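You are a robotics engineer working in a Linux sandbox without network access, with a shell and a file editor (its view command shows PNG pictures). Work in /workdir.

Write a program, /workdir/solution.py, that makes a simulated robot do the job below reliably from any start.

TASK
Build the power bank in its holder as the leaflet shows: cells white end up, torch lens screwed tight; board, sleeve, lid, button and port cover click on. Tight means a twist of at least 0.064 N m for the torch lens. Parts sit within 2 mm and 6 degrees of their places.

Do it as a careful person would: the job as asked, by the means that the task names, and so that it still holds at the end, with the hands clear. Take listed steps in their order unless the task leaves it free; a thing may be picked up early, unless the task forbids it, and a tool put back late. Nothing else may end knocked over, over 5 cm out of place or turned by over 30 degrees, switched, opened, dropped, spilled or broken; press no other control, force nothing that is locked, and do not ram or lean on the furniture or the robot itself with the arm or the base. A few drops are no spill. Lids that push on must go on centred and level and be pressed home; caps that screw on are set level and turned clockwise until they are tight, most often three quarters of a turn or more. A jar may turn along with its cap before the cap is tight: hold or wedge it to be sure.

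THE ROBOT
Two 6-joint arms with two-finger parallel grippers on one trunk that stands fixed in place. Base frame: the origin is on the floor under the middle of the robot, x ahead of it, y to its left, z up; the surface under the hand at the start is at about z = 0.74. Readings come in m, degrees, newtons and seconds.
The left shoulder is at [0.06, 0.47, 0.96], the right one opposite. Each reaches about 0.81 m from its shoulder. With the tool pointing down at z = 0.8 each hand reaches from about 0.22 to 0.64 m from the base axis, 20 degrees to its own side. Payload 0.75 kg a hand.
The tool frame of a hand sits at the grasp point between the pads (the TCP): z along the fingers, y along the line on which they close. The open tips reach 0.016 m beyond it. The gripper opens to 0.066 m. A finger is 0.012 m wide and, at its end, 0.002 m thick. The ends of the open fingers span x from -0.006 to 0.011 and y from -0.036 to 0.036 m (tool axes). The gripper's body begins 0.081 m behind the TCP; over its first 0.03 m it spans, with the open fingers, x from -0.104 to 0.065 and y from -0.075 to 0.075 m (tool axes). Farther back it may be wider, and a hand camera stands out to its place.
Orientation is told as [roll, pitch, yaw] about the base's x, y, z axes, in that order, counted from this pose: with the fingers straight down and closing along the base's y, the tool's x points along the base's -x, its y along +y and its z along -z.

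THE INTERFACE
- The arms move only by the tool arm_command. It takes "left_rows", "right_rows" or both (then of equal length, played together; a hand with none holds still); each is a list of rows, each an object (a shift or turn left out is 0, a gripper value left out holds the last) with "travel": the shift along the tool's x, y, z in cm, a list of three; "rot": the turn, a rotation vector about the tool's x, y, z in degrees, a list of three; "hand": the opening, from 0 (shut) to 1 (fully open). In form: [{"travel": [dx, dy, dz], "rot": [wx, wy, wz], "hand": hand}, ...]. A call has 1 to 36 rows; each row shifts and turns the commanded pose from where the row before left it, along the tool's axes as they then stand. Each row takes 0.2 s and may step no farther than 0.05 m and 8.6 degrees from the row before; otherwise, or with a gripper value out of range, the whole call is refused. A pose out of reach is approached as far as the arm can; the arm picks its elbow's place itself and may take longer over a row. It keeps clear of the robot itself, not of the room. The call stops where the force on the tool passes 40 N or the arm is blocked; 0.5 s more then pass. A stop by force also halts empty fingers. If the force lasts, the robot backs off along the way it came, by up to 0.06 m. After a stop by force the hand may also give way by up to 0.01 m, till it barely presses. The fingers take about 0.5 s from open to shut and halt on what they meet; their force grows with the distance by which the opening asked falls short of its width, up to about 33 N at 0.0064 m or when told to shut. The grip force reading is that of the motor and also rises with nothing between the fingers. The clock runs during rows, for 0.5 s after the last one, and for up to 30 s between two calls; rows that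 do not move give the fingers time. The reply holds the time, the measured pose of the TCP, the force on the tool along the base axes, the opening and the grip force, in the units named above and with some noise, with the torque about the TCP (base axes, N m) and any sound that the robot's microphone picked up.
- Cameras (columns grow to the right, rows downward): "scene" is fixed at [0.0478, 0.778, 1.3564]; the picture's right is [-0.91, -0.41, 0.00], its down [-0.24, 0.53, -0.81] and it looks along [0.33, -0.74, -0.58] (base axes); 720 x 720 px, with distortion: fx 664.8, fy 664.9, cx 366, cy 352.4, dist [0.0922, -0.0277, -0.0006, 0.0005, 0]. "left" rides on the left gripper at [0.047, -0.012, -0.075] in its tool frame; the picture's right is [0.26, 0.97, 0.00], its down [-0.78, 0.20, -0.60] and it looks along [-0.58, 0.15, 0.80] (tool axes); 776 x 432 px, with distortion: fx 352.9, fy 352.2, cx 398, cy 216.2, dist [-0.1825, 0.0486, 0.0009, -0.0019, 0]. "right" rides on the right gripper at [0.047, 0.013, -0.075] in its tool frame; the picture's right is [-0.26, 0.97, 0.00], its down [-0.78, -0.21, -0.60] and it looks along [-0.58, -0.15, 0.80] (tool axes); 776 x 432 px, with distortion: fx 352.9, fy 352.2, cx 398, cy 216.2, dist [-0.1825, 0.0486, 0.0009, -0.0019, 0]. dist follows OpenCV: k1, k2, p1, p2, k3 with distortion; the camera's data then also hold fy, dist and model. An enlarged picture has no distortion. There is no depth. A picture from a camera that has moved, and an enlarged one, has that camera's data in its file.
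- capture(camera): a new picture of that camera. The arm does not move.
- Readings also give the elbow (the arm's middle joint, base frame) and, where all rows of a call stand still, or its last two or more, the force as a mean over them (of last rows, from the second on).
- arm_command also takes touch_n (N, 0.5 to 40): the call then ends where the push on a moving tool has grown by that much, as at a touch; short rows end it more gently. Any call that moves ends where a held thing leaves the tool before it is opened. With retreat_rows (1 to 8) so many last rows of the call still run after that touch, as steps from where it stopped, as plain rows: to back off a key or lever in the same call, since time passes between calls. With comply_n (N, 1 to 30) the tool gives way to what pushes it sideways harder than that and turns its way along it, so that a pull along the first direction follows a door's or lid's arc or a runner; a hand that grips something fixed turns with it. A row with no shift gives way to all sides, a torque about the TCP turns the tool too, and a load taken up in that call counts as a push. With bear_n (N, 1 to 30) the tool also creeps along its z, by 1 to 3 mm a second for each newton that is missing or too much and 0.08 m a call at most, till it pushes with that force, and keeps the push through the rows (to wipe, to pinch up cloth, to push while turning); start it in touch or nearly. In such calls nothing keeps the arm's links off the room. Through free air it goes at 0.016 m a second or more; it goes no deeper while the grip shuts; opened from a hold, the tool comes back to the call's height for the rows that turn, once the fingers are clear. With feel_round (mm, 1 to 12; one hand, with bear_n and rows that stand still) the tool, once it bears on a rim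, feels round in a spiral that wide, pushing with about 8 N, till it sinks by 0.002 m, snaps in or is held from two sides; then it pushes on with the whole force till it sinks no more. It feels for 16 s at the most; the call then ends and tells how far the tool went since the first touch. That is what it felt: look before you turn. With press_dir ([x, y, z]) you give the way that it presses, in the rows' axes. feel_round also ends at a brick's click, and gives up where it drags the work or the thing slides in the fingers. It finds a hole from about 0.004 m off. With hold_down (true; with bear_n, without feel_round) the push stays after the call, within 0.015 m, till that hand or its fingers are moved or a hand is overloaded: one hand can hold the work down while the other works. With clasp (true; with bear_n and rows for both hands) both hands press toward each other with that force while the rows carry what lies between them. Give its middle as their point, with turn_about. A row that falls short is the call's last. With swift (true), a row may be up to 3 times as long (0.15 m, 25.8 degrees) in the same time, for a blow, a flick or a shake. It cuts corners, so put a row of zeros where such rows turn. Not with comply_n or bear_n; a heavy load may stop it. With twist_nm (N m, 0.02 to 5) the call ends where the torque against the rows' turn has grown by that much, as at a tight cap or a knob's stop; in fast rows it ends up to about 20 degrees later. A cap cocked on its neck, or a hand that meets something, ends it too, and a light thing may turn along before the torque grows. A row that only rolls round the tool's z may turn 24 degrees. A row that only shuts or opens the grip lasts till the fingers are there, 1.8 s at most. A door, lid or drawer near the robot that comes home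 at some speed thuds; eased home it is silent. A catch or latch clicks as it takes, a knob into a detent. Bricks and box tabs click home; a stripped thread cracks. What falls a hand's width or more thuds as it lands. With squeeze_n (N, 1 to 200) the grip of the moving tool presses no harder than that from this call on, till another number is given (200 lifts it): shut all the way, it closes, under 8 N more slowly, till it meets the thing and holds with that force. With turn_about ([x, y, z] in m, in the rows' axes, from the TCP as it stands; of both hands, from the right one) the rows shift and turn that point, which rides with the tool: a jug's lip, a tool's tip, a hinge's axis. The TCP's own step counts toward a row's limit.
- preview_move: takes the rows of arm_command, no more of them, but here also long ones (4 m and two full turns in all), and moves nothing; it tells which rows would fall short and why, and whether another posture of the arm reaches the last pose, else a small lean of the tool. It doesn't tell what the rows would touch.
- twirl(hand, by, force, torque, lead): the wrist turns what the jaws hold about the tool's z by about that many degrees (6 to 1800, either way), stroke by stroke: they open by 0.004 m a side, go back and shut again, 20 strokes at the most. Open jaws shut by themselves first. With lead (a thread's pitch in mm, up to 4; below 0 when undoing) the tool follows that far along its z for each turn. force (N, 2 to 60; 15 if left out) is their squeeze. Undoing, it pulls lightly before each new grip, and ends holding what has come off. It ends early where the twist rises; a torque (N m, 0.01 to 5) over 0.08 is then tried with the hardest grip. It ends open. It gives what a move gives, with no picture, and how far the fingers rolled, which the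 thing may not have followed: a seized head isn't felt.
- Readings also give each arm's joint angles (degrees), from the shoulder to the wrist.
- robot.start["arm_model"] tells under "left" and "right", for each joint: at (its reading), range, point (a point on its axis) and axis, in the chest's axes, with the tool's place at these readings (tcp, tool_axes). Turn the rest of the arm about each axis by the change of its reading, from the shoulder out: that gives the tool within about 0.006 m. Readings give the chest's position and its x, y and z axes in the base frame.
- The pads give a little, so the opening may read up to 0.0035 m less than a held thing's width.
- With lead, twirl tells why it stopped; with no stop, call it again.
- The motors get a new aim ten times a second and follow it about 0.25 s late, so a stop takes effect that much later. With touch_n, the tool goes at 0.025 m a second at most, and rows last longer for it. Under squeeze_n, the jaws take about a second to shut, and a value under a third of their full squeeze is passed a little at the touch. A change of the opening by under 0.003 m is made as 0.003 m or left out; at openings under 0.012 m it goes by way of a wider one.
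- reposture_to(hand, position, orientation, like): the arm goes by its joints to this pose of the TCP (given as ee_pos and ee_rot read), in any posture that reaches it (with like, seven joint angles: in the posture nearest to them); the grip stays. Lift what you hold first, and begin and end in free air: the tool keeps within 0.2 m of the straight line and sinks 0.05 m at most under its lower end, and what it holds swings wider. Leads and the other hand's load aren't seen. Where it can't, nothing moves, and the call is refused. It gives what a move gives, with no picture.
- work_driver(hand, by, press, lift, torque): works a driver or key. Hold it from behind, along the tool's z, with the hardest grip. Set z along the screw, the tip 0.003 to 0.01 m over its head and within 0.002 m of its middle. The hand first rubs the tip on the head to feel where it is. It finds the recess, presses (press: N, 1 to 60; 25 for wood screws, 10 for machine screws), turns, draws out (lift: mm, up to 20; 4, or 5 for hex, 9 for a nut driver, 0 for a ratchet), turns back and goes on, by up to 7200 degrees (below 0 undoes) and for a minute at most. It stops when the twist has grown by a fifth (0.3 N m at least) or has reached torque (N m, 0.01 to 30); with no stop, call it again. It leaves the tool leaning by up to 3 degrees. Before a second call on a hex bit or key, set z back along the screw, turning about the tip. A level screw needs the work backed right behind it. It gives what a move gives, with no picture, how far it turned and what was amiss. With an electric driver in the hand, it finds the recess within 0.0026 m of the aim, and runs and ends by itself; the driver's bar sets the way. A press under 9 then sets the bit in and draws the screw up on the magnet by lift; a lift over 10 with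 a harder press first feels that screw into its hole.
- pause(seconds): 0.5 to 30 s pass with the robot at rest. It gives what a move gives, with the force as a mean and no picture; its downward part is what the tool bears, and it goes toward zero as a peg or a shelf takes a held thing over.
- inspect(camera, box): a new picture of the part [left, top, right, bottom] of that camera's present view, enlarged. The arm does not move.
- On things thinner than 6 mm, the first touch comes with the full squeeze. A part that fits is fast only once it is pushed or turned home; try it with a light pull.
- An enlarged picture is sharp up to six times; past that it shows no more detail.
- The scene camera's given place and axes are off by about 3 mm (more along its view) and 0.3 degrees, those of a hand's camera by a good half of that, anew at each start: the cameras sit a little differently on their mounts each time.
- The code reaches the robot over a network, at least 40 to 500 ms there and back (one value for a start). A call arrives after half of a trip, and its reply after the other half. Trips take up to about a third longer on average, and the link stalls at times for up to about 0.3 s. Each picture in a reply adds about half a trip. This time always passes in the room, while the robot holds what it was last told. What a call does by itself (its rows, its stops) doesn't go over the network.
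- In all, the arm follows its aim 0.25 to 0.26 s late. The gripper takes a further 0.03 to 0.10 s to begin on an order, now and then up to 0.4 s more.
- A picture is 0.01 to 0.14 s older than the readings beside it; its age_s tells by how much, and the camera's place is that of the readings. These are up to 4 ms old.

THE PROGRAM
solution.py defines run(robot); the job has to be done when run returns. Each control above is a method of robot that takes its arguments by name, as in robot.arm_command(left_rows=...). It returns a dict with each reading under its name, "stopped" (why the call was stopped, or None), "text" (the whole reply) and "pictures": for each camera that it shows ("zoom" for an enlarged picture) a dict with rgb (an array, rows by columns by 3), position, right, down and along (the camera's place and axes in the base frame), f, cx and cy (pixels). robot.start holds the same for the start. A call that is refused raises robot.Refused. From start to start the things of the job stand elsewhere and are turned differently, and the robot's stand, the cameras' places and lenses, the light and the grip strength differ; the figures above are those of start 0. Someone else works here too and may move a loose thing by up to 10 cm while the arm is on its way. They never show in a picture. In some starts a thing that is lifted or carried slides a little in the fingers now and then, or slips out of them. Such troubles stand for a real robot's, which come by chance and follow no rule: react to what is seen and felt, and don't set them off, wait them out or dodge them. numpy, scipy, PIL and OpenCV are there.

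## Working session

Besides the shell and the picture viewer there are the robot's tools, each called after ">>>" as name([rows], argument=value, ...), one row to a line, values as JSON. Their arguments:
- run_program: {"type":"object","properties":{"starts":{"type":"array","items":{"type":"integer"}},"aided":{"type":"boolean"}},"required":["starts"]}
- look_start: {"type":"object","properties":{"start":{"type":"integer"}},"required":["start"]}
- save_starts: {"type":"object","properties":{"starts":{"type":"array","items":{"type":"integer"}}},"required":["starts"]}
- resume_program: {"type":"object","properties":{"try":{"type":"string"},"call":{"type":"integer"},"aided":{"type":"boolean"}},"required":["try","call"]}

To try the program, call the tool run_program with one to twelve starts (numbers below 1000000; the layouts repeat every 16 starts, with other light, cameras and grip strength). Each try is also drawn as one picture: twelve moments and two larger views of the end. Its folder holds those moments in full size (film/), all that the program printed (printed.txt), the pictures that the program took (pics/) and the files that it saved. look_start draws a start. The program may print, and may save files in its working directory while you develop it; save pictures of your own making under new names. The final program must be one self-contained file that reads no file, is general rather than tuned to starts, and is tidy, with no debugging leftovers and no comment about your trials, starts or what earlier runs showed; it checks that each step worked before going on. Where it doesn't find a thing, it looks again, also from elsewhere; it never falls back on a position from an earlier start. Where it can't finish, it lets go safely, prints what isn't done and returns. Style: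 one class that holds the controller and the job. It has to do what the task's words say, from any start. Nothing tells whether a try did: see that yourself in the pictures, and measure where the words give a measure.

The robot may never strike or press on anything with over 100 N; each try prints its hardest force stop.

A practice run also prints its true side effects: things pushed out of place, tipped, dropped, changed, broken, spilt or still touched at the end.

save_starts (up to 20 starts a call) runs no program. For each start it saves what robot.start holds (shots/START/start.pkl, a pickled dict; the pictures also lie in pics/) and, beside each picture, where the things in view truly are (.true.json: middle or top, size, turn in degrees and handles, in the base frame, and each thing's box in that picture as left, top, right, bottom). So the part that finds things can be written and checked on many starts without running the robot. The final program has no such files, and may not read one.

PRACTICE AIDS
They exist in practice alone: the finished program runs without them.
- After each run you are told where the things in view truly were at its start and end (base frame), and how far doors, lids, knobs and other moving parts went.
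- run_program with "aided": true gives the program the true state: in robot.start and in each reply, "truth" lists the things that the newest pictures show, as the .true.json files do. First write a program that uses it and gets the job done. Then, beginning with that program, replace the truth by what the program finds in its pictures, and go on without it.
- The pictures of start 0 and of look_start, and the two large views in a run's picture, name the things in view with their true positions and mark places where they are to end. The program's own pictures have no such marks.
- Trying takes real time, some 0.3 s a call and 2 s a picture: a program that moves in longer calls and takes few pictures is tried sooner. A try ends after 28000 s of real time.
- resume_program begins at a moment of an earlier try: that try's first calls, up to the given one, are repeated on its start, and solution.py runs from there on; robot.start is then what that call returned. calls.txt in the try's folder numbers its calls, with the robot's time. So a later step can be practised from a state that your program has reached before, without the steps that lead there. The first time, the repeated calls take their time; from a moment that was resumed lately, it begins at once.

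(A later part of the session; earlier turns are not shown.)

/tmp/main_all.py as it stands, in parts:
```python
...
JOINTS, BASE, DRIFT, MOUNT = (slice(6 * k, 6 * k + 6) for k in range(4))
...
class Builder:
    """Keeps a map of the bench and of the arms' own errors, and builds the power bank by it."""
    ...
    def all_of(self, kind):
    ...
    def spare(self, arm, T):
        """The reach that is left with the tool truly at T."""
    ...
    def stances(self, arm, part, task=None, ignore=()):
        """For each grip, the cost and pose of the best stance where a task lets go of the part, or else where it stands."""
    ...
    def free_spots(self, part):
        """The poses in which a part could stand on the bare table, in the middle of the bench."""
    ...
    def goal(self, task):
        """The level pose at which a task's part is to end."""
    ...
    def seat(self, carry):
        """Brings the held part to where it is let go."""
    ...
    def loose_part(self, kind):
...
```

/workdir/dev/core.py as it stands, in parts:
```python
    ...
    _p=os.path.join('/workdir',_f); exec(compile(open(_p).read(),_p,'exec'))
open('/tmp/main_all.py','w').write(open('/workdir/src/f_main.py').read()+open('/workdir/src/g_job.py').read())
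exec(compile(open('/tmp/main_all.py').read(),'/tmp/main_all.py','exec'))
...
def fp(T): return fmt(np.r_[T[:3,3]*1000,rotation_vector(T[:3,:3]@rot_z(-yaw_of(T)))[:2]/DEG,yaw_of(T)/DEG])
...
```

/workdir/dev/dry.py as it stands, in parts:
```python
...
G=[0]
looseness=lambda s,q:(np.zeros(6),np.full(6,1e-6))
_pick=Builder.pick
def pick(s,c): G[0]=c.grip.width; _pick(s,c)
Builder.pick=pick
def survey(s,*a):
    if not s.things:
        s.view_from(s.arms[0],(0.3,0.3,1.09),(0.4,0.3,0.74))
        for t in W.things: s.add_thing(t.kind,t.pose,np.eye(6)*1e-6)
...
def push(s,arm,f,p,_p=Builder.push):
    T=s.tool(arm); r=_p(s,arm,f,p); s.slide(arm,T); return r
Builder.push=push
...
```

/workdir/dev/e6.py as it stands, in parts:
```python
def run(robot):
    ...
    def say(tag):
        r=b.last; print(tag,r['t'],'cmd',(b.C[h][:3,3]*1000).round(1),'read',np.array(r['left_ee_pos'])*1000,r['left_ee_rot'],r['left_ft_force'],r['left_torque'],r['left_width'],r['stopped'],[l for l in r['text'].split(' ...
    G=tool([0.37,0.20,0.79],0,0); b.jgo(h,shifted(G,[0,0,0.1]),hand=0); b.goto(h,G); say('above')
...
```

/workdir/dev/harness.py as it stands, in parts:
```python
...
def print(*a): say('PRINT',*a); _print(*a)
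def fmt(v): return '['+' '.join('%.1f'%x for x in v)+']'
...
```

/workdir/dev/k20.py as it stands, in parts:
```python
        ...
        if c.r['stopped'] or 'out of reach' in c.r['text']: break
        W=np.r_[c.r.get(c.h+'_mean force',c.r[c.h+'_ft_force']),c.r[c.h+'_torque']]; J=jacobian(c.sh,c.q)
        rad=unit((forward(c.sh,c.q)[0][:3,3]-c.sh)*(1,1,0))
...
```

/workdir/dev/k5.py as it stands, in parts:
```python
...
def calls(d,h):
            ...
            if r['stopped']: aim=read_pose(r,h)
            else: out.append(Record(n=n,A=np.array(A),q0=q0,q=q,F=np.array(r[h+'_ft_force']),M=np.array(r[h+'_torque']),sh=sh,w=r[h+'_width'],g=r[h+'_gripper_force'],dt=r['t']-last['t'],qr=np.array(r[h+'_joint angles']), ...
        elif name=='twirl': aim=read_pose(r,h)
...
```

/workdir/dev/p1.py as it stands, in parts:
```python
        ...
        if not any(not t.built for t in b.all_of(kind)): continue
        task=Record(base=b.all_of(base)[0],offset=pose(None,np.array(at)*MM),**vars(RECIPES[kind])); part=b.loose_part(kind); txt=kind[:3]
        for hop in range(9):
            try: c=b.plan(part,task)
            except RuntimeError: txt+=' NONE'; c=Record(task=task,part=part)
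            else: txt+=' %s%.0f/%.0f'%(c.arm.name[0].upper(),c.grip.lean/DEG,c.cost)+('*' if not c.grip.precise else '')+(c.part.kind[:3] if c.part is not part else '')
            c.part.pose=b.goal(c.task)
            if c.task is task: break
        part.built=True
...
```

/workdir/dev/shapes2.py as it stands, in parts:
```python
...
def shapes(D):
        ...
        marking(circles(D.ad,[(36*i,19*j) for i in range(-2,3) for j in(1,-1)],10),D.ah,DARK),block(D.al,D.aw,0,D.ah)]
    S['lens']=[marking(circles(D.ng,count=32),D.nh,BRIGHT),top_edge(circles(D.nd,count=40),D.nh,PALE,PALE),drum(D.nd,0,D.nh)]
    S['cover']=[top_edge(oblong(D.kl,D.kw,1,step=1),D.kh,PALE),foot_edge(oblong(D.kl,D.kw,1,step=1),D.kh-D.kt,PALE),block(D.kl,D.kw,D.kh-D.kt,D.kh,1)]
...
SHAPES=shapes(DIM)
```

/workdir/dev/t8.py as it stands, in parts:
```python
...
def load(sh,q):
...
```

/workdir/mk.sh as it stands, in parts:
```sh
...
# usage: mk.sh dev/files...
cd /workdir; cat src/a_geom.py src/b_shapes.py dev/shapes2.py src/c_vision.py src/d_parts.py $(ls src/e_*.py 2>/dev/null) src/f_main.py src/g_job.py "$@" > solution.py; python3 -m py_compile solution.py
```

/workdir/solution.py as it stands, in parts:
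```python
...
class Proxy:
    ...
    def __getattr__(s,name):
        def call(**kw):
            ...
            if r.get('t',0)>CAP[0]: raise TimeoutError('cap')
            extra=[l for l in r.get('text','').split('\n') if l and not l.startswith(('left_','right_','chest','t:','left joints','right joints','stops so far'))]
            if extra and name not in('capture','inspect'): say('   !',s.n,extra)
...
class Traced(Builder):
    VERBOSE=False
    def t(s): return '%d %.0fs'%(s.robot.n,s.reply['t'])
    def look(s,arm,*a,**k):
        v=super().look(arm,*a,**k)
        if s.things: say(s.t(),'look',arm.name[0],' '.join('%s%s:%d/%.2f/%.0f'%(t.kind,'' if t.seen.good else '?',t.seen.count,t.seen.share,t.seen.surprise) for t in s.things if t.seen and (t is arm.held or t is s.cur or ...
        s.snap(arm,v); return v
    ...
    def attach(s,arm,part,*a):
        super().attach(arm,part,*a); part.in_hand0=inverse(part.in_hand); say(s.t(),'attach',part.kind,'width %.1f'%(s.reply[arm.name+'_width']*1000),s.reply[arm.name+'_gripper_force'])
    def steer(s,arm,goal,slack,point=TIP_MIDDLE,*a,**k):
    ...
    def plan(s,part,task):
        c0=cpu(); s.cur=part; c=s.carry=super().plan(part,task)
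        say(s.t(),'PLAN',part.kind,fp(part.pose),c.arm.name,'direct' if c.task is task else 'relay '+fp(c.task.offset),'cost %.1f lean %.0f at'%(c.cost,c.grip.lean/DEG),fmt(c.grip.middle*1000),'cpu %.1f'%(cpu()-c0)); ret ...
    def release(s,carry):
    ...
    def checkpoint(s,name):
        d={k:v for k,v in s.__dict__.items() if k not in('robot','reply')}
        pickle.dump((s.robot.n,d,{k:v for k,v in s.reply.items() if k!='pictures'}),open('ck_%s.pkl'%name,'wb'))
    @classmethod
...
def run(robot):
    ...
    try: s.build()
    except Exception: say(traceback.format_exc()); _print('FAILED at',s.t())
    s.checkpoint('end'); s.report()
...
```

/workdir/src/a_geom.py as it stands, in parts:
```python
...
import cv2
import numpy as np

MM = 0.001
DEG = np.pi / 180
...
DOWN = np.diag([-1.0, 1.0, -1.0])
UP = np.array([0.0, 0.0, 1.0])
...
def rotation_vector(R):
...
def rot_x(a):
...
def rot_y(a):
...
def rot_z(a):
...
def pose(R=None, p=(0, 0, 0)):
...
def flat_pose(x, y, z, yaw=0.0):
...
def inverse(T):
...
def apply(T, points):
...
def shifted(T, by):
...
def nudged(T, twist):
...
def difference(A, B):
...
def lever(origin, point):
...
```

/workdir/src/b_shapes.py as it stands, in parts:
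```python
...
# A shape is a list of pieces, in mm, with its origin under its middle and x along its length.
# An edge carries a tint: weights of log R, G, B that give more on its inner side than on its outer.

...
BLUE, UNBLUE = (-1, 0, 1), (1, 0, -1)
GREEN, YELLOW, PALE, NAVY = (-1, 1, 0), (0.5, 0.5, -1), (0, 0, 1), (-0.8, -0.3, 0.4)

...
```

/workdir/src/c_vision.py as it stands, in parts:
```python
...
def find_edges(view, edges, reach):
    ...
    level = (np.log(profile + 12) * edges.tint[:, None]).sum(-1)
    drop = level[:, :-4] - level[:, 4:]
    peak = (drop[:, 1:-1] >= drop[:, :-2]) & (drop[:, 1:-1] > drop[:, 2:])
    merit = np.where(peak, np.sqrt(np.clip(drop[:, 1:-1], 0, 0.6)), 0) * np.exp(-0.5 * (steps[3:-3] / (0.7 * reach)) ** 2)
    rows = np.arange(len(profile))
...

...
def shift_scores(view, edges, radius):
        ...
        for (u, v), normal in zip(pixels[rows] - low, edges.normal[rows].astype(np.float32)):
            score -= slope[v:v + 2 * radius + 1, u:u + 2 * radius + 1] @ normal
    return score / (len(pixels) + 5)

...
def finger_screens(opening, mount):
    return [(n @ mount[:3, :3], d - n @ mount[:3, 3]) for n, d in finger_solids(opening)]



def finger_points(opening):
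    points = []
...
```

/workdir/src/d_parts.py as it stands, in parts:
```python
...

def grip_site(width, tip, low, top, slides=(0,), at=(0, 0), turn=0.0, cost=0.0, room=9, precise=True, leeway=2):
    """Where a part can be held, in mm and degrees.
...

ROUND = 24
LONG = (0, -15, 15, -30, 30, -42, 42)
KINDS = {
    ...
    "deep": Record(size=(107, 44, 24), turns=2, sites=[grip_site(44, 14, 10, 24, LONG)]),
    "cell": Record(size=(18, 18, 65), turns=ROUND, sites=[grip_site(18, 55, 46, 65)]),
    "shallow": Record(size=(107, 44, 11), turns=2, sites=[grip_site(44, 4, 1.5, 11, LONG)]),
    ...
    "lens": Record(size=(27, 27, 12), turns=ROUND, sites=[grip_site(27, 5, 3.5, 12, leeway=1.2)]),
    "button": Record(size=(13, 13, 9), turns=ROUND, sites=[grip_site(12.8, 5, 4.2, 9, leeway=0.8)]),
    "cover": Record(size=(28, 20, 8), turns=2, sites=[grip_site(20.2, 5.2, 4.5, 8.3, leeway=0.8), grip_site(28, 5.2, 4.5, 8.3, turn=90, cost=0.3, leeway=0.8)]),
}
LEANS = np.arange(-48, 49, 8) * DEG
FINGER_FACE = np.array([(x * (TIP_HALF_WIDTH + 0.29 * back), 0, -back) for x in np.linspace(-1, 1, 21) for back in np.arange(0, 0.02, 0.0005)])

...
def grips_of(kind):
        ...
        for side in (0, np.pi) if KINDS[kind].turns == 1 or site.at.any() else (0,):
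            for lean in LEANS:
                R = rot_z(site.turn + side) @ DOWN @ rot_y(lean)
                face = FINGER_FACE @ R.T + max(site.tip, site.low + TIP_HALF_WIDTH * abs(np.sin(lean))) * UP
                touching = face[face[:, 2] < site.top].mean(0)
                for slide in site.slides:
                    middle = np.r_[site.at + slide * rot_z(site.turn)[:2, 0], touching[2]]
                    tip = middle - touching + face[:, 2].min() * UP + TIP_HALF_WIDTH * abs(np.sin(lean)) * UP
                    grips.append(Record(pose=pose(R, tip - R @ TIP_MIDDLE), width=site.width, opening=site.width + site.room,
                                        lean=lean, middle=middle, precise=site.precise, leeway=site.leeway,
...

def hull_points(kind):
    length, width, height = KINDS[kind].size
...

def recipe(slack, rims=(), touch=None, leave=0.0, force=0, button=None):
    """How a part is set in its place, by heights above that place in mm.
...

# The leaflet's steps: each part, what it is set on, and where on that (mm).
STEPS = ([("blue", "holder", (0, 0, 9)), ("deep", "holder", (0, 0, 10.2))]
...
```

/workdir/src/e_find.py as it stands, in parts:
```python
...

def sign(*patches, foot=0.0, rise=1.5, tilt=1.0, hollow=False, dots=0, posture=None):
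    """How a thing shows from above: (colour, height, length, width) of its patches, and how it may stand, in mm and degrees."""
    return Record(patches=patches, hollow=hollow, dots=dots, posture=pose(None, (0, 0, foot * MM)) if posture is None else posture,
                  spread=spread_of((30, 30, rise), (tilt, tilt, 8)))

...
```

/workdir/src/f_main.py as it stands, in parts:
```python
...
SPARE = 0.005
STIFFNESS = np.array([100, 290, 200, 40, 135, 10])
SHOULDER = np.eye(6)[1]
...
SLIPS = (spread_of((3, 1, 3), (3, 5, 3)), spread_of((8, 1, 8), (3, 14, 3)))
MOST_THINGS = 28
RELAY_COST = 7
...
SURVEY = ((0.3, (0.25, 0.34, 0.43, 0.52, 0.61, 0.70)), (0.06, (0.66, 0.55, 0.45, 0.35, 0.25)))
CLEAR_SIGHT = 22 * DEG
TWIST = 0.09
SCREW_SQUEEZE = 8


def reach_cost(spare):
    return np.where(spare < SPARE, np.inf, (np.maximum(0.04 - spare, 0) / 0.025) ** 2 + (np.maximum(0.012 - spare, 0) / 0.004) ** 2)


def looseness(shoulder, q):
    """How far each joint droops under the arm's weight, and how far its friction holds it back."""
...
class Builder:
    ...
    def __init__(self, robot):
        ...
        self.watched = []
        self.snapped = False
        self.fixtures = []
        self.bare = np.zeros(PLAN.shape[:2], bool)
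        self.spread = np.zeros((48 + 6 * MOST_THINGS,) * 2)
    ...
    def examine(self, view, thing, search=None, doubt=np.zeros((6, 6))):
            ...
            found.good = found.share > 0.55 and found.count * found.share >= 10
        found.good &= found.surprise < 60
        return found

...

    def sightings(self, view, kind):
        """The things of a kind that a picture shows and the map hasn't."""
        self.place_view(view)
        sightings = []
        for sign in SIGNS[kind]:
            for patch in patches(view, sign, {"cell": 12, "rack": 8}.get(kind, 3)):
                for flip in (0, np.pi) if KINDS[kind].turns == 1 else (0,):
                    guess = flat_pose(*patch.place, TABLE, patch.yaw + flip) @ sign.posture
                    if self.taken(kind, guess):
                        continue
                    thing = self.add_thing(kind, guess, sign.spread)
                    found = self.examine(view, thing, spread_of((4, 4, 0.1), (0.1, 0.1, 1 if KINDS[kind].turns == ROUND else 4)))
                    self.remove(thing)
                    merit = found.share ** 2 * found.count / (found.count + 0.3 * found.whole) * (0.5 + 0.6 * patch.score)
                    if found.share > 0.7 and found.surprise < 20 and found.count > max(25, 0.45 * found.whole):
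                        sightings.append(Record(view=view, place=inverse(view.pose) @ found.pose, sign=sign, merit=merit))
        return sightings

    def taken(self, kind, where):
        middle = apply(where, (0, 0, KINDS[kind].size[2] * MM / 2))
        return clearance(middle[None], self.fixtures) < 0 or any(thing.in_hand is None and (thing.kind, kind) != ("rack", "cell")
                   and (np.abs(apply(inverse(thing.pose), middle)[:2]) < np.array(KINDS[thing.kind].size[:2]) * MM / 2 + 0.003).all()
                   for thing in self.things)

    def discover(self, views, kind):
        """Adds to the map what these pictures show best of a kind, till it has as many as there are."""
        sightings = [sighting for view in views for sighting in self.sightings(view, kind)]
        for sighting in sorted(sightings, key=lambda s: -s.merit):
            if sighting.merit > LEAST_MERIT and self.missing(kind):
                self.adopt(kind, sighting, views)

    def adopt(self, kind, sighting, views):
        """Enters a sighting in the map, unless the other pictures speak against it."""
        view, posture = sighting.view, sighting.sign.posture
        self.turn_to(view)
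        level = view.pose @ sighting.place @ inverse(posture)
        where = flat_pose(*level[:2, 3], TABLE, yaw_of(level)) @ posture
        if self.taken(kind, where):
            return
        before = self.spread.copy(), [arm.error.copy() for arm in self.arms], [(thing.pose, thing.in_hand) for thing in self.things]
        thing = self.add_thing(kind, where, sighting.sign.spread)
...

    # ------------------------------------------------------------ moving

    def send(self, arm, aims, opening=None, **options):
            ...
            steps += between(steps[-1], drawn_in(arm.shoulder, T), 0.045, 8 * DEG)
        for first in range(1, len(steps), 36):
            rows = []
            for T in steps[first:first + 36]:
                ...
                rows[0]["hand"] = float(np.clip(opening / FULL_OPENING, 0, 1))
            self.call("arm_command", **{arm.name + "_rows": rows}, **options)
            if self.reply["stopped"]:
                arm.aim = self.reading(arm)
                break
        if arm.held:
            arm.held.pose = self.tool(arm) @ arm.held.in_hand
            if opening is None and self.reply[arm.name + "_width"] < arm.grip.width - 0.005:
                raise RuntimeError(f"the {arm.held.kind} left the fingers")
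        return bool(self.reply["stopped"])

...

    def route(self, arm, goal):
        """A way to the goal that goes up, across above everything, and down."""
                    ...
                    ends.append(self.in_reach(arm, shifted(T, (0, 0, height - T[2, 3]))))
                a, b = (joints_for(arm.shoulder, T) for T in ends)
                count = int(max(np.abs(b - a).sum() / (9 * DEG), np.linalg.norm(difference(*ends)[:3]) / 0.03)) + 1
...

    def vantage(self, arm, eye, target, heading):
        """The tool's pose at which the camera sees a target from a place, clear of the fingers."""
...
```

```bash
cd /workdir; cp -r src old/src_1650; cat dev/offline.py; cat > dev/p2.py <<'E'
import sys; sys.path.insert(0,'/workdir/dev')
from core import *
def restore(path):
    n,d,reply=pickle.load(open(path,'rb')); b=Builder.__new__(Builder); b.__dict__.update(d); b.reply=reply
    for t in b.things: t.shape=SHAPES[t.kind]
    return b
def task_of(b,kind):
    k,base,at=[s for s in STEPS if s[0]==kind][0]
    return Record(base=b.all_of(base)[0],offset=pose(None,np.array(at)*MM),**vars(RECIPES[kind]))
if __name__=='__main__':
    b=restore(sys.argv[1]); kind=sys.argv[2]; task=task_of(b,kind); part=b.all_of(kind)[0]
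    print([(t.kind,fp(t.pose)) for t in b.things if t.kind!='cell'])
    for arm in b.arms:
        s=b.stances(arm,part); e=b.stances(arm,part,task)
        print(arm.name,'start',[(round(g.lean/DEG),round(g.middle[0]*1000),round(c,1)) for g,(c,_) in zip(grips_of(kind),s) if c<np.inf][:30])
        print(arm.name,'end',[(round(g.lean/DEG),round(g.middle[0]*1000),round(c,1)) for g,(c,_) in zip(grips_of(kind),e) if c<np.inf][:30])
    sp=b.free_spots(part); print(len(sp), sorted({(round(s[0,3]*1000),round(s[1,3]*1000)) for s in sp}))
E
python3 dev/p2.py runs/027_start42/ck_sleeve.pkl sleeve | cut -c1-1500; grep -v look runs/027_start42/log.txt | head -8 | cut -c1-700
```

```text
import sys; sys.path.insert(0,'/workdir/dev')
from core import *
NAMES={'blue contact plate':'blue','deep cell frame':'deep','round cell':'cell','shallow cell frame':'shallow','red contact plate':'red','charger board':'board','power bank sleeve':'sleeve','power bank lid':'lid'}
def truth(start):
    T=[]
    for f in glob.glob('/workdir/shots/%d/pics/*.true.json'%(start%16)):
        d=json.load(open(f)); d=d['things'] if isinstance(d,dict) and 'things' in d else d
        for t in d:
            if t['name'] in NAMES and not any(np.linalg.norm(np.array(t['centre'])-u['centre'])<0.003 for u in T): T.append(t)
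    return [(NAMES[t['name']],flat_pose(*t['centre'][:2],t['foot_top_z'][0],t['yaw']*DEG)) for t in T]
class Tape:
    """plays back the pictures of a run"""
    Refused=ValueError
    def __init__(s,d):
        s.d=d; s.tape=loadall(d+'/tape.pkl'); s.start=s.tape[0][3]; s.V=views_of(d); s.n=0
    def seek(s,b,n):
        s.n=n; b.reply=[t[3] for t in s.tape if t[0]<n and t[1]!='capture'][-1]
        return [a for a in b.arms if a.name==s.V[n][1]][0]
    def capture(s,camera): return dict(pictures={camera:load_pic(s.V[s.n][0])})
[('deep', '[475.0 112.2 739.2 0.0 0.1 77.7]'), ('blue', '[456.4 -47.8 750.1 0.0 0.2 90.5]'), ('red', '[544.6 -47.1 749.9 -0.1 0.7 90.4]'), ('holder', '[579.2 98.4 740.1 0.1 0.0 -90.2]'), ('shallow', '[457.8 -241.9 739.1 -0.2 -0.1 159.6]'), ('rack', '[610.9 344.3 739.9 -0.0 0.1 72.6]'), ('sleeve', '[668.6 -254.1 738.3 -0.3 -0.2 14.5]'), ('lid', '[561.1 -259.1 738.9 -0.1 0.2 -90.9]'), ('board', '[631.5 -46.5 746.1 -0.0 -3.3 -89.6]'), ('lens', '[430.1 247.5 738.9 -0.2 0.2 -0.2]'), ('button', '[460.5 346.5 739.5 -0.1 -0.1 0.4]'), ('cover', '[445.3 400.9 739.0 -2.2 1.1 26.0]')]
left start []
left end [(-48, 0, np.float64(0.5)), (-48, -15, np.float64(0.4)), (-48, 15, np.float64(0.7)), (-48, -30, np.float64(0.4)), (-48, 30, np.float64(1.0)), (-48, -42, np.float64(0.4)), (-48, 42, np.float64(1.4)), (-40, 0, np.float64(0.9)), (-40, -15, np.float64(0.6)), (-40, 15, np.float64(1.4)), (-40, -30, np.float64(0.4)), (-40, 30, np.float64(3.8)), (-40, -42, np.float64(0.3)), (-32, 0, np.float64(4.0)), (-32, -15, np.float64(1.4)), (-32, -30, np.float64(0.9)), (-32, -42, np.float64(0.6)), (-24, -30, np.float64(4.7)), (-24, -42, np.float64(1.6)), (24, 30, np.float64(3.0)), (24, 42, np.float64(1.5)), (32, 0, np.float64(2.5)), (32, 15, np.float64(1.3)), (32, 30, np.float64(0.9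)), (32, 42, np.float64(0.6)), (40, 0, np.float64(0.8)), (40, -15, np.float64(1.3)), (40, 15, np.float64(0.6)), (40, -30, np.float64(2.5)), (40, 30, np.float64(0.4))]
right start [(-48, 30, np.float64(0.1)), (-48, 42, np.float64(0.1)), (-40, 0, np.float64(0.0)), (-40, -15, np.float64(0.0)), (-40, 15, np.float64(0.0)), (-40, -30, np.float64(0.0)), (-40, 30, np.float64(0.0)), (-40, -42, np.float64(0.0)), (-40, 42, np.float64(0.0)), (-32, 0, np.float64(0.0)), (-32, -15, np.float64(0.0)), (-32, 15, np.float64(0.0)), (-32, -30, np.float64(0.0)), (-32, 30, np.float64(0.1)), (-32, -42, np.float64(0.0)), (-32, 42, np.float64(0.7)), (-24, 0, np.float64(0.1)), (-24, -15, np.float64(0.0)), (-24, 15, np.float64(0.7)), (-24, -30, np.float64(0.0)), (-24, -42, np.float64(0.0)), (-16, 0, np.float64(3.6)), (-16, -15, np.float64(0.6)), (-16, -30, np.float64(0.0)), (-16, -42, np.float64(0.0)), (-8, -30, np.float64(3.0)), (-8, -42, np.float64(0.7)), (32, 42, np.float64(0.9)), (40, 0, np.float64(0.8)), (40, -15, np.float64(0.8))]
right end []
24 [(399, -160), (419, -160), (419, 300), (439, -160), (439, 300), (459, -160), (459, 300), (479, -160), (479, 300), (479, 320), (499, -160), (519, -160), (539, -160), (559, -160), (579, -160), (599, -160), (619, -160), (639, -160), (659, -180), (659, -160)]
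48 50s SURVEY deep[475 112] blue[456 -48] red[545 -47] holder[579  98] shallow[ 458 -242] rack[611 344] sleeve[ 669 -254] lid[ 561 -259] board[631 -47] cell[466 197] cell[509 386] cell[485 240] cell[651 407] cell[641 373] cell[636 203] cell[619 305] cell[631 339] cell[582 316] cell[593 350] lens[430 247] button[460 346] cover[445 401] MISSING []
PRINT Trying again: no hand can bring the sleeve to its place.
PRINT Trying again: no hand can bring the sleeve to its place.
PRINT Trying again: no hand can bring the sleeve to its place.
PRINT Trying again: no hand can bring the sleeve to its place.
Traceback (most recent call last):
  File "solution.py", line 1829, in run
    try: s.build()
```

```bash
cd /workdir; ls runs | tr '\n' ' '; echo; ls runs/019_start27 runs/027_start39; cat dev/v10.py; for s in 0 1 2 3 4 5 6 7 8 9 10 11 12 13 14 15; do python3 dev/p1.py $s; done 2>&1 | cut -c1-330
```

```text
002_start0 003_start1 004_start1 005_start1 006_start1 006_start12 006_start13 006_start9 007_start1 008_start1 008_start9 009_start1 010_start1 011_start1 012_start1 013_start1 014_start1 015_start1 016_start1 017_start1 018_start1 019_start16 019_start18 019_start19 019_start20 019_start21 019_start23 019_start24 019_start26 019_start27 019_start29 020_start16 020_start18 020_start19 020_start24 020_start29 020_start30 021_start16 021_start18 021_start19 021_start24 021_start29 021_start30 022_start18 022_start19 023_start18 024_start18 025_start18 025_start19 026_start16 026_start18 026_start29 026_start30 027_start32 027_start33 027_start34 027_start35 027_start36 027_start37 027_start38 027_start39 027_start40 027_start41 027_start42 027_start45 
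runs/019_start27:
calls.txt
film
film.png
log.txt
pics
printed.txt
solution.py
tape.pkl
views.pkl

runs/027_start39:
calls.txt
ck_end.pkl
ck_lens.pkl
ck_lid.pkl
ck_sleeve.pkl
film
film.png
log.txt
pics
printed.txt
solution.py
tape.pkl
views.pkl
# replays the survey of a run offline
import sys,time,resource; sys.path.insert(0,'/workdir/dev')
from offline import *
def replay(d):
    tp=Tape(d); b=Builder(tp); views=[]
    for n in list(tp.V)[:14 if '019_' in d else 22]: views.append(b.picture(tp.seek(b,n)))
    for arm in b.arms:
        own=[v for v in views if v.arm is arm]; arm.wood=wood_colour(own)
        for v in own: v.wood=arm.wood
    return b,views
if __name__=='__main__':
  for d in sys.argv[1:]:
    c=time.process_time(); b,views=replay(d)
    for k in SIGNS: b.discover(views,k)
    T=truth(int(d.split('start')[1])); err=[min(np.linalg.norm((t.pose-P)[:2,3]) for t in b.all_of(k))*1000 for k,P in T if b.all_of(k)]
    print(d,'missing',[(k,b.missing(k)) for k in SIGNS if b.missing(k)],'err %.0f %.0f'%(np.median(err),max(err)),'cpu %.0f'%(time.process_time()-c),'MB',resource.getrusage(0).ru_maxrss//1000,flush=True)
0 blu L-8/2|dee L0/1|sha R40/5|red L-24/4|boa R-40/7|sle R-16/8 L0/0|lid R40/5|len L0/0|cov L0/2|but L0/1 cpu 10
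1 blu L16/3|dee L16/1|sha R-16/10 L16/1|red R-16/10 L16/2|boa R8/7sle R40/17* L16/1|sle R24/10 L16/1|lid R24/10 L-16/2|len L-8/1|cov L24/3|but L16/2 cpu 21
2 blu L-8/2|dee L8/0|sha R32/3|red R32/3|boa R0/9 L0/1|sle R32/3|lid R32/3|len L0/0|cov L0/1|but L0/1 cpu 13
3 blu R32/4|dee L-8/1|sha R32/2|red R32/3|boa R-32/8|sle R32/3|lid R32/2|len L0/0|cov L16/3|but L0/2 cpu 10
4 blu R32/4|dee L-24/4|sha R32/2|red R32/3|boa R-24/22* L32/2|sle R32/3|lid R32/3|len L16/2|cov L40/5|but L24/3 cpu 8
5 blu L-8/2|dee L0/1|sha R24/10 L0/0|red L32/4|boa L16/15* L0/1|sle R-32/10 L-8/1|lid R24/10 L0/1|len L0/0|cov L8/3|but L0/1 cpu 16
6 blu L-8/3|dee L0/1|sha R40/6|red R48/6|boa R40/6|sle R-8/14* L-8/1|lid R40/5|len L0/0|cov L16/3|but L0/1 cpu 10
7 blu NONE|dee NONE|sha R-8/16 L40/7|red R-8/14 L40/6|boa R24/21* L40/7|sle R-8/14 L48/6|lid R-8/15 L40/7|len L32/3|cov L8/16 R48/9|but NONE cpu 21
8 blu R-8/2|dee R-8/1|sha R16/1|red R-8/1|boa R-8/1|sle R16/1|lid R16/1|len L24/2|cov L40/6|but L24/3 cpu 8
9 blu L-8/2|dee L0/0|sha R40/5|red R40/6|boa R-8/9 L8/1|sle R40/5|lid R40/4|len L0/0|cov L16/3|but L0/1 cpu 10
10 blu L24/5|dee L24/4|sha R32/12 L32/2|red R32/14 L24/3|boa R48/21* L32/3|sle R-32/13 L32/3|lid R32/13 L32/3|len L16/2|cov L32/4|but L24/3 cpu 13
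11 blu L24/4|dee L16/2|sha R32/12 L24/2|red R40/13 L24/2|boa L-40/6|sle R48/14 L32/2|lid R40/13 L24/2|len L-8/1|cov L24/4|but L16/2 cpu 11
12 blu L-8/2|dee L0/1|sha R40/4|red R40/6|boa R40/9|sle R-16/15* L-8/1|lid R40/4|len L0/0|cov L16/3|but L0/1 cpu 12
13 blu L0/1|dee L8/0|sha R40/5|red L0/1|boa L-8/2|sle R-24/9 L8/0|lid R40/5|len L0/0|cov L0/1|but L0/1 cpu 12
14 blu L-8/2|dee L8/0|sha R24/2|red R24/3|boa R24/2|sle R24/2|lid R24/2|len L0/0|cov L0/2|but L0/1 cpu 10
15 blu L-32/7|dee L24/3|sha R40/4|red R40/6|boa R16/19* L32/3|sle R48/5|lid R40/4|len L16/2|cov L40/5|but L24/3 cpu 8
```

```bash
cd /workdir; cat > dev/p3.py <<'E'
import sys; sys.path.insert(0,'/workdir/dev')
from p2 import *
for run in sys.argv[1:]:
  b=restore(run); print(run,fp(b.all_of('holder')[0].pose),[fmt(a.error[JOINTS]/DEG) for a in b.arms])
  b.things=[t for t in b.things if t.kind in('holder','blue','deep','rack')]
  for kind in('blue','deep'):
    task=task_of(b,kind); part=b.all_of(kind)[0]; g0=b.goal(task)
    for tilt in (0,4,8,12,16):
        b.goal=lambda t:pose(rot_y(-tilt*DEG)@g0[:3,:3],g0[:3,3]+UP*0.022*np.sin(tilt*DEG))
        out=[]
        for arm in b.arms:
            e=b.stances(arm,part,task); ok=sorted((c+g.cost,round(g.lean/DEG),round(g.middle[0]*1000),round(b.spare(arm,T)*1000)) for g,(c,T) in zip(grips_of(kind),e) if c<np.inf)
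            out.append((arm.name,len(ok),[('%.1f'%o[0],)+o[1:] for o in ok[:2]]))
        print(kind,tilt,out)
    del b.goal
E
python3 dev/p3.py runs/027_start39/ck_sleeve.pkl runs/027_start36/ck_sleeve.pkl
```

```text
runs/027_start39/ck_sleeve.pkl [586.3 47.7 740.0 -0.0 0.0 -90.3] ['[0.7 0.7 -0.7 -2.5 -1.7 -0.0]', '[-0.6 0.6 -0.1 1.4 -2.4 -3.3]']
blue 0 [('left', 4, [('8.6', 40, 42, 10), ('10.2', -40, -42, 9)]), ('right', 0, [])]
blue 4 [('left', 15, [('6.8', 32, 30, 10), ('7.1', 40, 30, 16)]), ('right', 0, [])]
blue 8 [('left', 2, [('8.5', 16, 42, 8), ('10.6', -16, -42, 5)]), ('right', 0, [])]
blue 12 [('left', 3, [('7.1', 16, 42, 20), ('7.5', -16, -42, 17)]), ('right', 0, [])]
blue 16 [('left', 4, [('5.6', 8, 30, 9), ('5.9', 8, 42, 17)]), ('right', 0, [])]
deep 0 [('left', 6, [('7.6', 40, 42, 10), ('9.2', -40, -42, 9)]), ('right', 0, [])]
deep 4 [('left', 18, [('5.0', 32, 30, 11), ('5.4', 40, 15, 10)]), ('right', 0, [])]
deep 8 [('left', 34, [('3.4', 32, 15, 16), ('3.9', 24, 30, 15)]), ('right', 0, [])]
deep 12 [('left', 49, [('2.4', 24, 15, 19), ('2.6', 32, 15, 27)]), ('right', 0, [])]
deep 16 [('left', 63, [('1.8', 24, 15, 31), ('1.9', 24, 0, 22)]), ('right', 0, [])]
runs/027_start36/ck_sleeve.pkl [528.3 2.6 740.0 -0.0 0.0 -89.7] ['[-0.6 -0.0 -0.3 3.0 1.3 2.1]', '[0.8 -0.0 -0.6 -1.8 0.2 -3.9]']
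blue 0 [('left', 28, [('4.4', 32, 15, 17), ('4.8', 40, 15, 26)]), ('right', 29, [('4.7', 32, 15, 14), ('4.9', 40, 15, 23)])]
blue 4 [('left', 40, [('4.4', 32, 15, 28), ('4.4', 24, 15, 16)]), ('right', 41, [('4.6', 32, 15, 24), ('4.7', 24, 15, 12)])]
blue 8 [('left', 8, [('4.8', 16, 15, 11), ('5.1', 16, 30, 21)]), ('right', 6, [('5.3', 16, 30, 18), ('5.7', -16, -30, 15)])]
blue 12 [('left', 4, [('4.5', 8, 30, 14), ('4.7', -8, -30, 11)]), ('right', 4, [('5.0', 8, 30, 10), ('5.5', 8, 42, 19)])]
blue 16 [('left', 8, [('3.9', 8, 15, 14), ('4.2', -8, -15, 10)]), ('right', 8, [('4.4', -8, -30, 17), ('4.4', 8, 30, 21)])]
deep 0 [('left', 35, [('3.3', 32, 15, 18), ('3.9', 32, 30, 26)]), ('right', 28, [('3.6', 32, 15, 14), ('4.0', 40, 15, 23)])]
deep 4 [('left', 47, [('2.7', 24, 15, 17), ('2.8', 32, 15, 29)]), ('right', 41, [('2.9', 32, 15, 25), ('3.0', 24, 15, 13)])]
deep 8 [('left', 59, [('2.1', 24, 15, 28), ('2.3', 32, 0, 30)]), ('right', 56, [('2.3', 24, 15, 25), ('2.4', 32, 0, 27)])]
deep 12 [('left', 68, [('1.6', 24, 0, 29), ('1.8', 24, 15, 39)]), ('right', 64, [('1.8', 24, 0, 25), ('1.8', 24, 15, 35)])]
deep 16 [('left', 75, [('1.4', 24, 0, 39), ('1.4', 16, 15, 35)]), ('right', 73, [('1.4', 24, 0, 36), ('1.5', 16, 15, 31)])]
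```

```bash
cd /workdir; python3 - <<'E'
import re
def sub(path, old, new, count=1):
    s=open(path).read(); assert old in s, (path, old); open(path,'w').write(s.replace(old,new,count))
# ---- shapes / vision
sub('src/b_shapes.py','GREEN, YELLOW, PALE, NAVY =','EITHER = (0.25, 0.5, 0.25)\nGREEN, YELLOW, PALE, NAVY =')
sub('src/b_shapes.py',"that give more on its inner side than on its outer.","that give more on its inner side than on its outer,\n# or just something else if the tint is EITHER.")
sub('dev/shapes2.py',"marking(circles(D.ng,count=32),D.nh,BRIGHT)","marking(circles(D.ng,count=32),D.nh,EITHER)")
sub('src/c_vision.py',"    drop = level[:, :-4] - level[:, 4:]\n","    drop = level[:, :-4] - level[:, 4:]\n    drop = np.where((edges.tint == EITHER).all(1, keepdims=True), np.abs(drop), drop)\n")
sub('src/c_vision.py',"            score -= slope[v:v + 2 * radius + 1, u:u + 2 * radius + 1] @ normal\n",
"            rise = slope[v:v + 2 * radius + 1, u:u + 2 * radius + 1] @ normal\n            score += np.abs(rise) if tuple(tint) == EITHER else -rise\n")
sub('src/c_vision.py',"in finger_solids(opening)]\n\n\n\n","in finger_solids(opening)]\n\n\n")
# ---- parts
s=open('src/d_parts.py').read()
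a=s.index('def grip_site'); b=s.index('ROUND = 24')
s=s[:a]+'''LEANS = tuple(range(-48, 49, 8))


def grip_site(width, tip, low, top, slides=(0,), at=(0, 0), turn=0.0, cost=0.0, room=9, precise=True, leeway=2, leans=LEANS):
    """Where a part can be held, in mm and degrees.

    tip is the fingertips' height, low the lowest that a leaning tip may come, top that of the faces held, slides are shifts
    along them, room is how much wider the fingers open, leeway is how far off they may be in height, and a site that isn't
    precise serves only to fetch the part.
    """
    return Record(width=width * MM, tip=tip * MM, low=low * MM, top=top * MM, slides=np.array(slides) * MM, at=np.array(at) * MM,
                  turn=turn * DEG, cost=cost, room=room * MM, precise=precise, leeway=leeway, leans=np.array(leans) * DEG)


'''+s[b:]
s=s.replace('''sites=[grip_site(18, 55, 46, 65)]),''','''sites=[
        grip_site(18, 55, 46, 65, leans=range(-64, 65, 8)),
        grip_site(18, 36, 0, 65, cost=-8, precise=False, leans=(-120, -105, -90, -75, 75, 90, 105, 120))]),''')
s=s.replace("grip_site(12.8, 5, 4.2, 9, leeway=0.8)","grip_site(12.8, 5, 4.2, 9, room=7, leeway=0.8)")
s=s.replace("LEANS = np.arange(-48, 49, 8) * DEG\n","")
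s=s.replace("for back in np.arange(0, 0.02, 0.0005)])","for back in np.arange(0, 0.0085, 0.0005)])")
s=s.replace("            for lean in LEANS:\n","            for lean in site.leans:\n")
s=s.replace('''                face = FINGER_FACE @ R.T + max(site.tip, site.low + TIP_HALF_WIDTH * abs(np.sin(lean))) * UP
''','''                height = max(site.tip, site.low + TIP_HALF_WIDTH * abs(np.sin(lean)))
                face = FINGER_FACE @ R.T + height * UP
''')
s=s.replace('''                    tip = middle - touching + face[:, 2].min() * UP + TIP_HALF_WIDTH * abs(np.sin(lean)) * UP
''','''                    tip = middle - touching + height * UP
''')
s=s.replace('''def hull_points(kind):''','''def likest(kind, where, hold, like):
    """The pose of a hold on a part, in the symmetric way that is most like a given pose."""
    best = min((where @ turn @ hold for turn in symmetries(kind)), key=lambda T: np.linalg.norm(difference(T, like)[3:]))
    if KINDS[kind].turns == ROUND:
        best = where @ flat_pose(0, 0, 0, difference(like, best)[3:] @ where[:3, 2]) @ inverse(where) @ best
    return best


def middle_of(kind, where):
    return apply(where, (0, 0, KINDS[kind].size[2] * MM / 2))


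def fallen(thing):
    return tilt_of(thing.pose) > 10 * DEG


def hull_points(kind):''')
a=s.index('def recipe('); b=s.index("# The leaflet's steps")
s=s[:a]+'''def recipe(slack, rims=(), seat=None, leave=0.0, force=0, spot=None, cants=(0,)):
    """How a part is set in its place, by heights above that place in mm.

    slack is how well it has to be lined up (mm level, mm up, degrees of tilt and of turn), rims are where it has to find
    an opening, seat holds the heights at which it stands beside and in a close fit, and leave is where it is let go.
    force snaps it home, if need be pressing on spot, and cants are the tilts toward the robot at which it still goes in.
    """
    return Record(slack=slack, rims=[rim * MM for rim in rims], seat=seat and np.array(seat) * MM, leave=leave * MM,
                  top=max(*rims, *(seat or (0,)), leave) * MM, force=force, spot=spot and np.array(spot) * MM, cants=cants, cant=0.0)


RECIPES = {
    "table": recipe((3, 2, 1.5, 4), seat=(0, 0)),
    "blue": recipe((0.4, 1.5, 0.8, 0.3), leave=13, cants=(0, 4, 8)),
    "deep": recipe((0.35, 1, 0.6, 0.25), rims=[7], cants=(0, 4, 7)),
    "cell": recipe((0.5, 1.2, 1, 10), rims=[23.5], leave=12),
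    "shallow": recipe((0.45, 1, 0.6, 0.3), rims=[7.5], leave=-2),
    "red": recipe((0.5, 1, 0.8, 0.5), seat=(1, 1)),
    "board": recipe((0.5, 1, 0.8, 0.6), seat=(4.1, 0.8), force=32, spot=(4, 0, 11)),
    "sleeve": recipe((0.6, 1.2, 0.6, 0.5), rims=[67, 22], seat=(5.7, 1.5), force=32),
    "lid": recipe((0.6, 1, 0.6, 0.5), seat=(4.2, 1.2), force=32, spot=(5, 0, 16)),
    "lens": recipe((0.6, 1, 1, 10), seat=(6.8, 3.8)),
    "cover": recipe((0.5, 1, 1, 1.2), seat=(5.2, 1.5), leave=2.5, force=26, spot=(0, 0, 8.3)),
    "button": recipe((0.5, 1, 1, 10), seat=(4, 1.2), leave=2, force=26, spot=(0, 0, 9)),
}

'''+s[b:]
open('src/d_parts.py','w').write(s)
# ---- finding
sub('src/e_find.py','''def sign(*patches, foot=0.0, rise=1.5, tilt=1.0, hollow=False, dots=0, posture=None):''','''def sign(*patches, foot=0.0, rise=1.5, tilt=1.0, hollow=False, dots=0):''')
sub('src/e_find.py','''posture=pose(None, (0, 0, foot * MM)) if posture is None else posture,
                  spread=''','''foot=TABLE + foot * MM, spread=''')
s=open('src/e_find.py').read()
s=re.sub(r'": \[(sign\(.*\))\],',r'": \1,',s)
s=s.rstrip('\n')+'''

ROOM_STEP = 0.003
ROOM = np.stack(np.meshgrid(*[np.arange(-40, 41)] * 2, np.arange(1, 40), indexing="ij"), -1) * ROOM_STEP
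LYING = pose(rot_y(np.pi / 2), (-0.0325, 0, 0.009))


def pointing(axes):
    """Rotations that turn z into the given directions and keep y level."""
    level = unit(np.cross(UP, axes) + (0, 1e-9, 0))
    return np.stack([np.cross(level, axes), level, axes], -1)


def best_rod(volume):
    """The score, middle and direction of the cell that best fills what scores high in a volume over the ROOM's grid."""
    random = np.random.default_rng(0)
    inside = np.vstack([raised(np.vstack([circles(12, count=6)[0], (0, 0)]), z) for z in np.linspace(-28, 28, 9)]) * MM
    smooth = uniform_filter(volume, 4)
    middles = ROOM.reshape(-1, 3)[np.argsort(-smooth.ravel())[:600]]
    axes = np.zeros_like(middles)
    for shift, turn in zip(np.geomspace(0.005, 0.0005, 10), np.r_[1, np.geomspace(0.3, 0.015, 9)]):
        picks = random.integers(len(middles), size=3000)
        middles, axes = middles[picks] + shift * random.normal(size=(3000, 3)), unit(axes[picks] + turn * random.normal(size=(3000, 3)))
        points = middles[:, None] + np.einsum("hij,pj->hpi", pointing(axes), inside)
        scores = map_coordinates(volume, np.moveaxis(points - ROOM[0, 0, 0], -1, 0) / ROOM_STEP, order=1, cval=-1).mean(1)
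        best = np.argsort(-scores)[:60]
        middles, axes = middles[best], axes[best]
    return scores.max(), middles[0], axes[0]


def whiteness(view, where, others):
    """How much a picture shows the top of a cell as its white end; None if it doesn't show it."""
    ring = apply(where, raised(circles(11, count=12)[0], KINDS["cell"].size[2] + 0.5) * MM)
    pixels = project(view, ring)
    if unit(view.pose[:3, 3] - ring[0]) @ where[:3, 2] < 0.3 or not in_picture(view, pixels).all() or out_of_sight(view, ring, others).any():
        return None
    return np.median((np.log(sample(view.rgb, pixels) + 8.0) - view.wood).mean(1))
'''
open('src/e_find.py','w').write(s)
sub('src/a_geom.py','import numpy as np\n','import numpy as np\nfrom scipy.ndimage import map_coordinates, uniform_filter\n')

# ---- main
p='src/f_main.py'
sub(p,'STIFFNESS = np.array([100, 290, 200, 40, 135, 10])','STIFFNESS = np.array([200, 285, 285, 69, 165, 10])')
sub(p,'MOST_THINGS = 28','DROPS = (spread_of(3, 3), spread_of((12, 12, 8), (6, 6, 14)))\nMOST_THINGS = 28')
sub(p,'CLEAR_SIGHT = 22 * DEG\n','CLEAR_SIGHT = 22 * DEG\nWHITE_END = 0.15\n')
sub(p,'''SCREW_SQUEEZE = 8
''','''SCREW_SQUEEZE = 8

# How far a part may be off its place (mm level, mm up, degrees of tilt and of turn) to be home, on its seat, or near.
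HOME, CELL_HOME, ON_SEAT, NEAR = (3, 2.6, 2.6, 3), (5, 6, 6, 180), (3, 7, 8, 7), (14, 14, 20, 20)
''')
sub(p,"        self.snapped = False\n        self.fixtures","        self.snapped = False\n        self.failures = []\n        self.fixtures")
sub(p,'''        found.good &= found.surprise < 60
''','''        found.good &= found.surprise < 60 and all(np.linalg.norm(middle_of(other.kind, other.pose) - middle_of(thing.kind, found.pose)) > 0.011
                                                  for other in self.all_of(thing.kind) if other is not thing)
''')
s=open(p).read()
a=s.index('    def sightings'); b=s.index('    # ------------------------------------------------------------ moving')
s=s[:a]+'''    def sightings(self, view, kind):
        """The things of a kind that a picture shows standing on the table and the map hasn't."""
        self.place_view(view)
        sightings = []
        for patch in patches(view, SIGNS[kind], {"cell": 12, "rack": 8}.get(kind, 3)):
            for flip in (0, np.pi) if KINDS[kind].turns == 1 else (0,):
                guess = flat_pose(*patch.place, SIGNS[kind].foot, patch.yaw + flip)
                if self.taken(kind, guess):
                    continue
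                thing = self.add_thing(kind, guess, SIGNS[kind].spread)
                found = self.examine(view, thing, spread_of((4, 4, 0.1), (0.1, 0.1, 1 if KINDS[kind].turns == ROUND else 4)))
                self.remove(thing)
                merit = found.share ** 2 * found.count / (found.count + 0.3 * found.whole) * (0.5 + 0.6 * patch.score)
                if found.share > 0.7 and found.surprise < 20 and found.count > max(25, 0.45 * found.whole) and merit > LEAST_MERIT:
                    sightings.append(Record(view=view, place=inverse(view.pose) @ found.pose, merit=merit))
        return sightings

    def taken(self, kind, where):
        middle = middle_of(kind, where)
        return clearance(middle[None], self.fixtures) < 0 or any(
            (np.abs(apply(inverse(thing.pose), middle)[:2]) < np.array(KINDS[thing.kind].size[:2]) * MM / 2 + 0.003).all()
            for thing in self.things if thing.in_hand is None and (thing.kind, kind) != ("rack", "cell") and not fallen(thing))

    def discover(self, views, kind):
        """Adds to the map what these pictures show best of a kind, till it has as many as there are; tells whether it found any."""
        missing = self.missing(kind)
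        for sighting in sorted([each for view in views for each in self.sightings(view, kind)], key=lambda s: -s.merit):
            self.turn_to(sighting.view)
            seen = sighting.view.pose @ sighting.place
            where = flat_pose(*seen[:2, 3], SIGNS[kind].foot, yaw_of(seen))
            if self.missing(kind) and not self.taken(kind, where):
                self.adopt(kind, where, SIGNS[kind].spread, sighting.view, views, spread_of(1, 0.5))
        return self.missing(kind) < missing

    def adopt(self, kind, where, spread, view, views, search=None):
        """Enters a thing in the map if a picture shows it near a pose and the other pictures don't speak against it."""
        self.turn_to(view)
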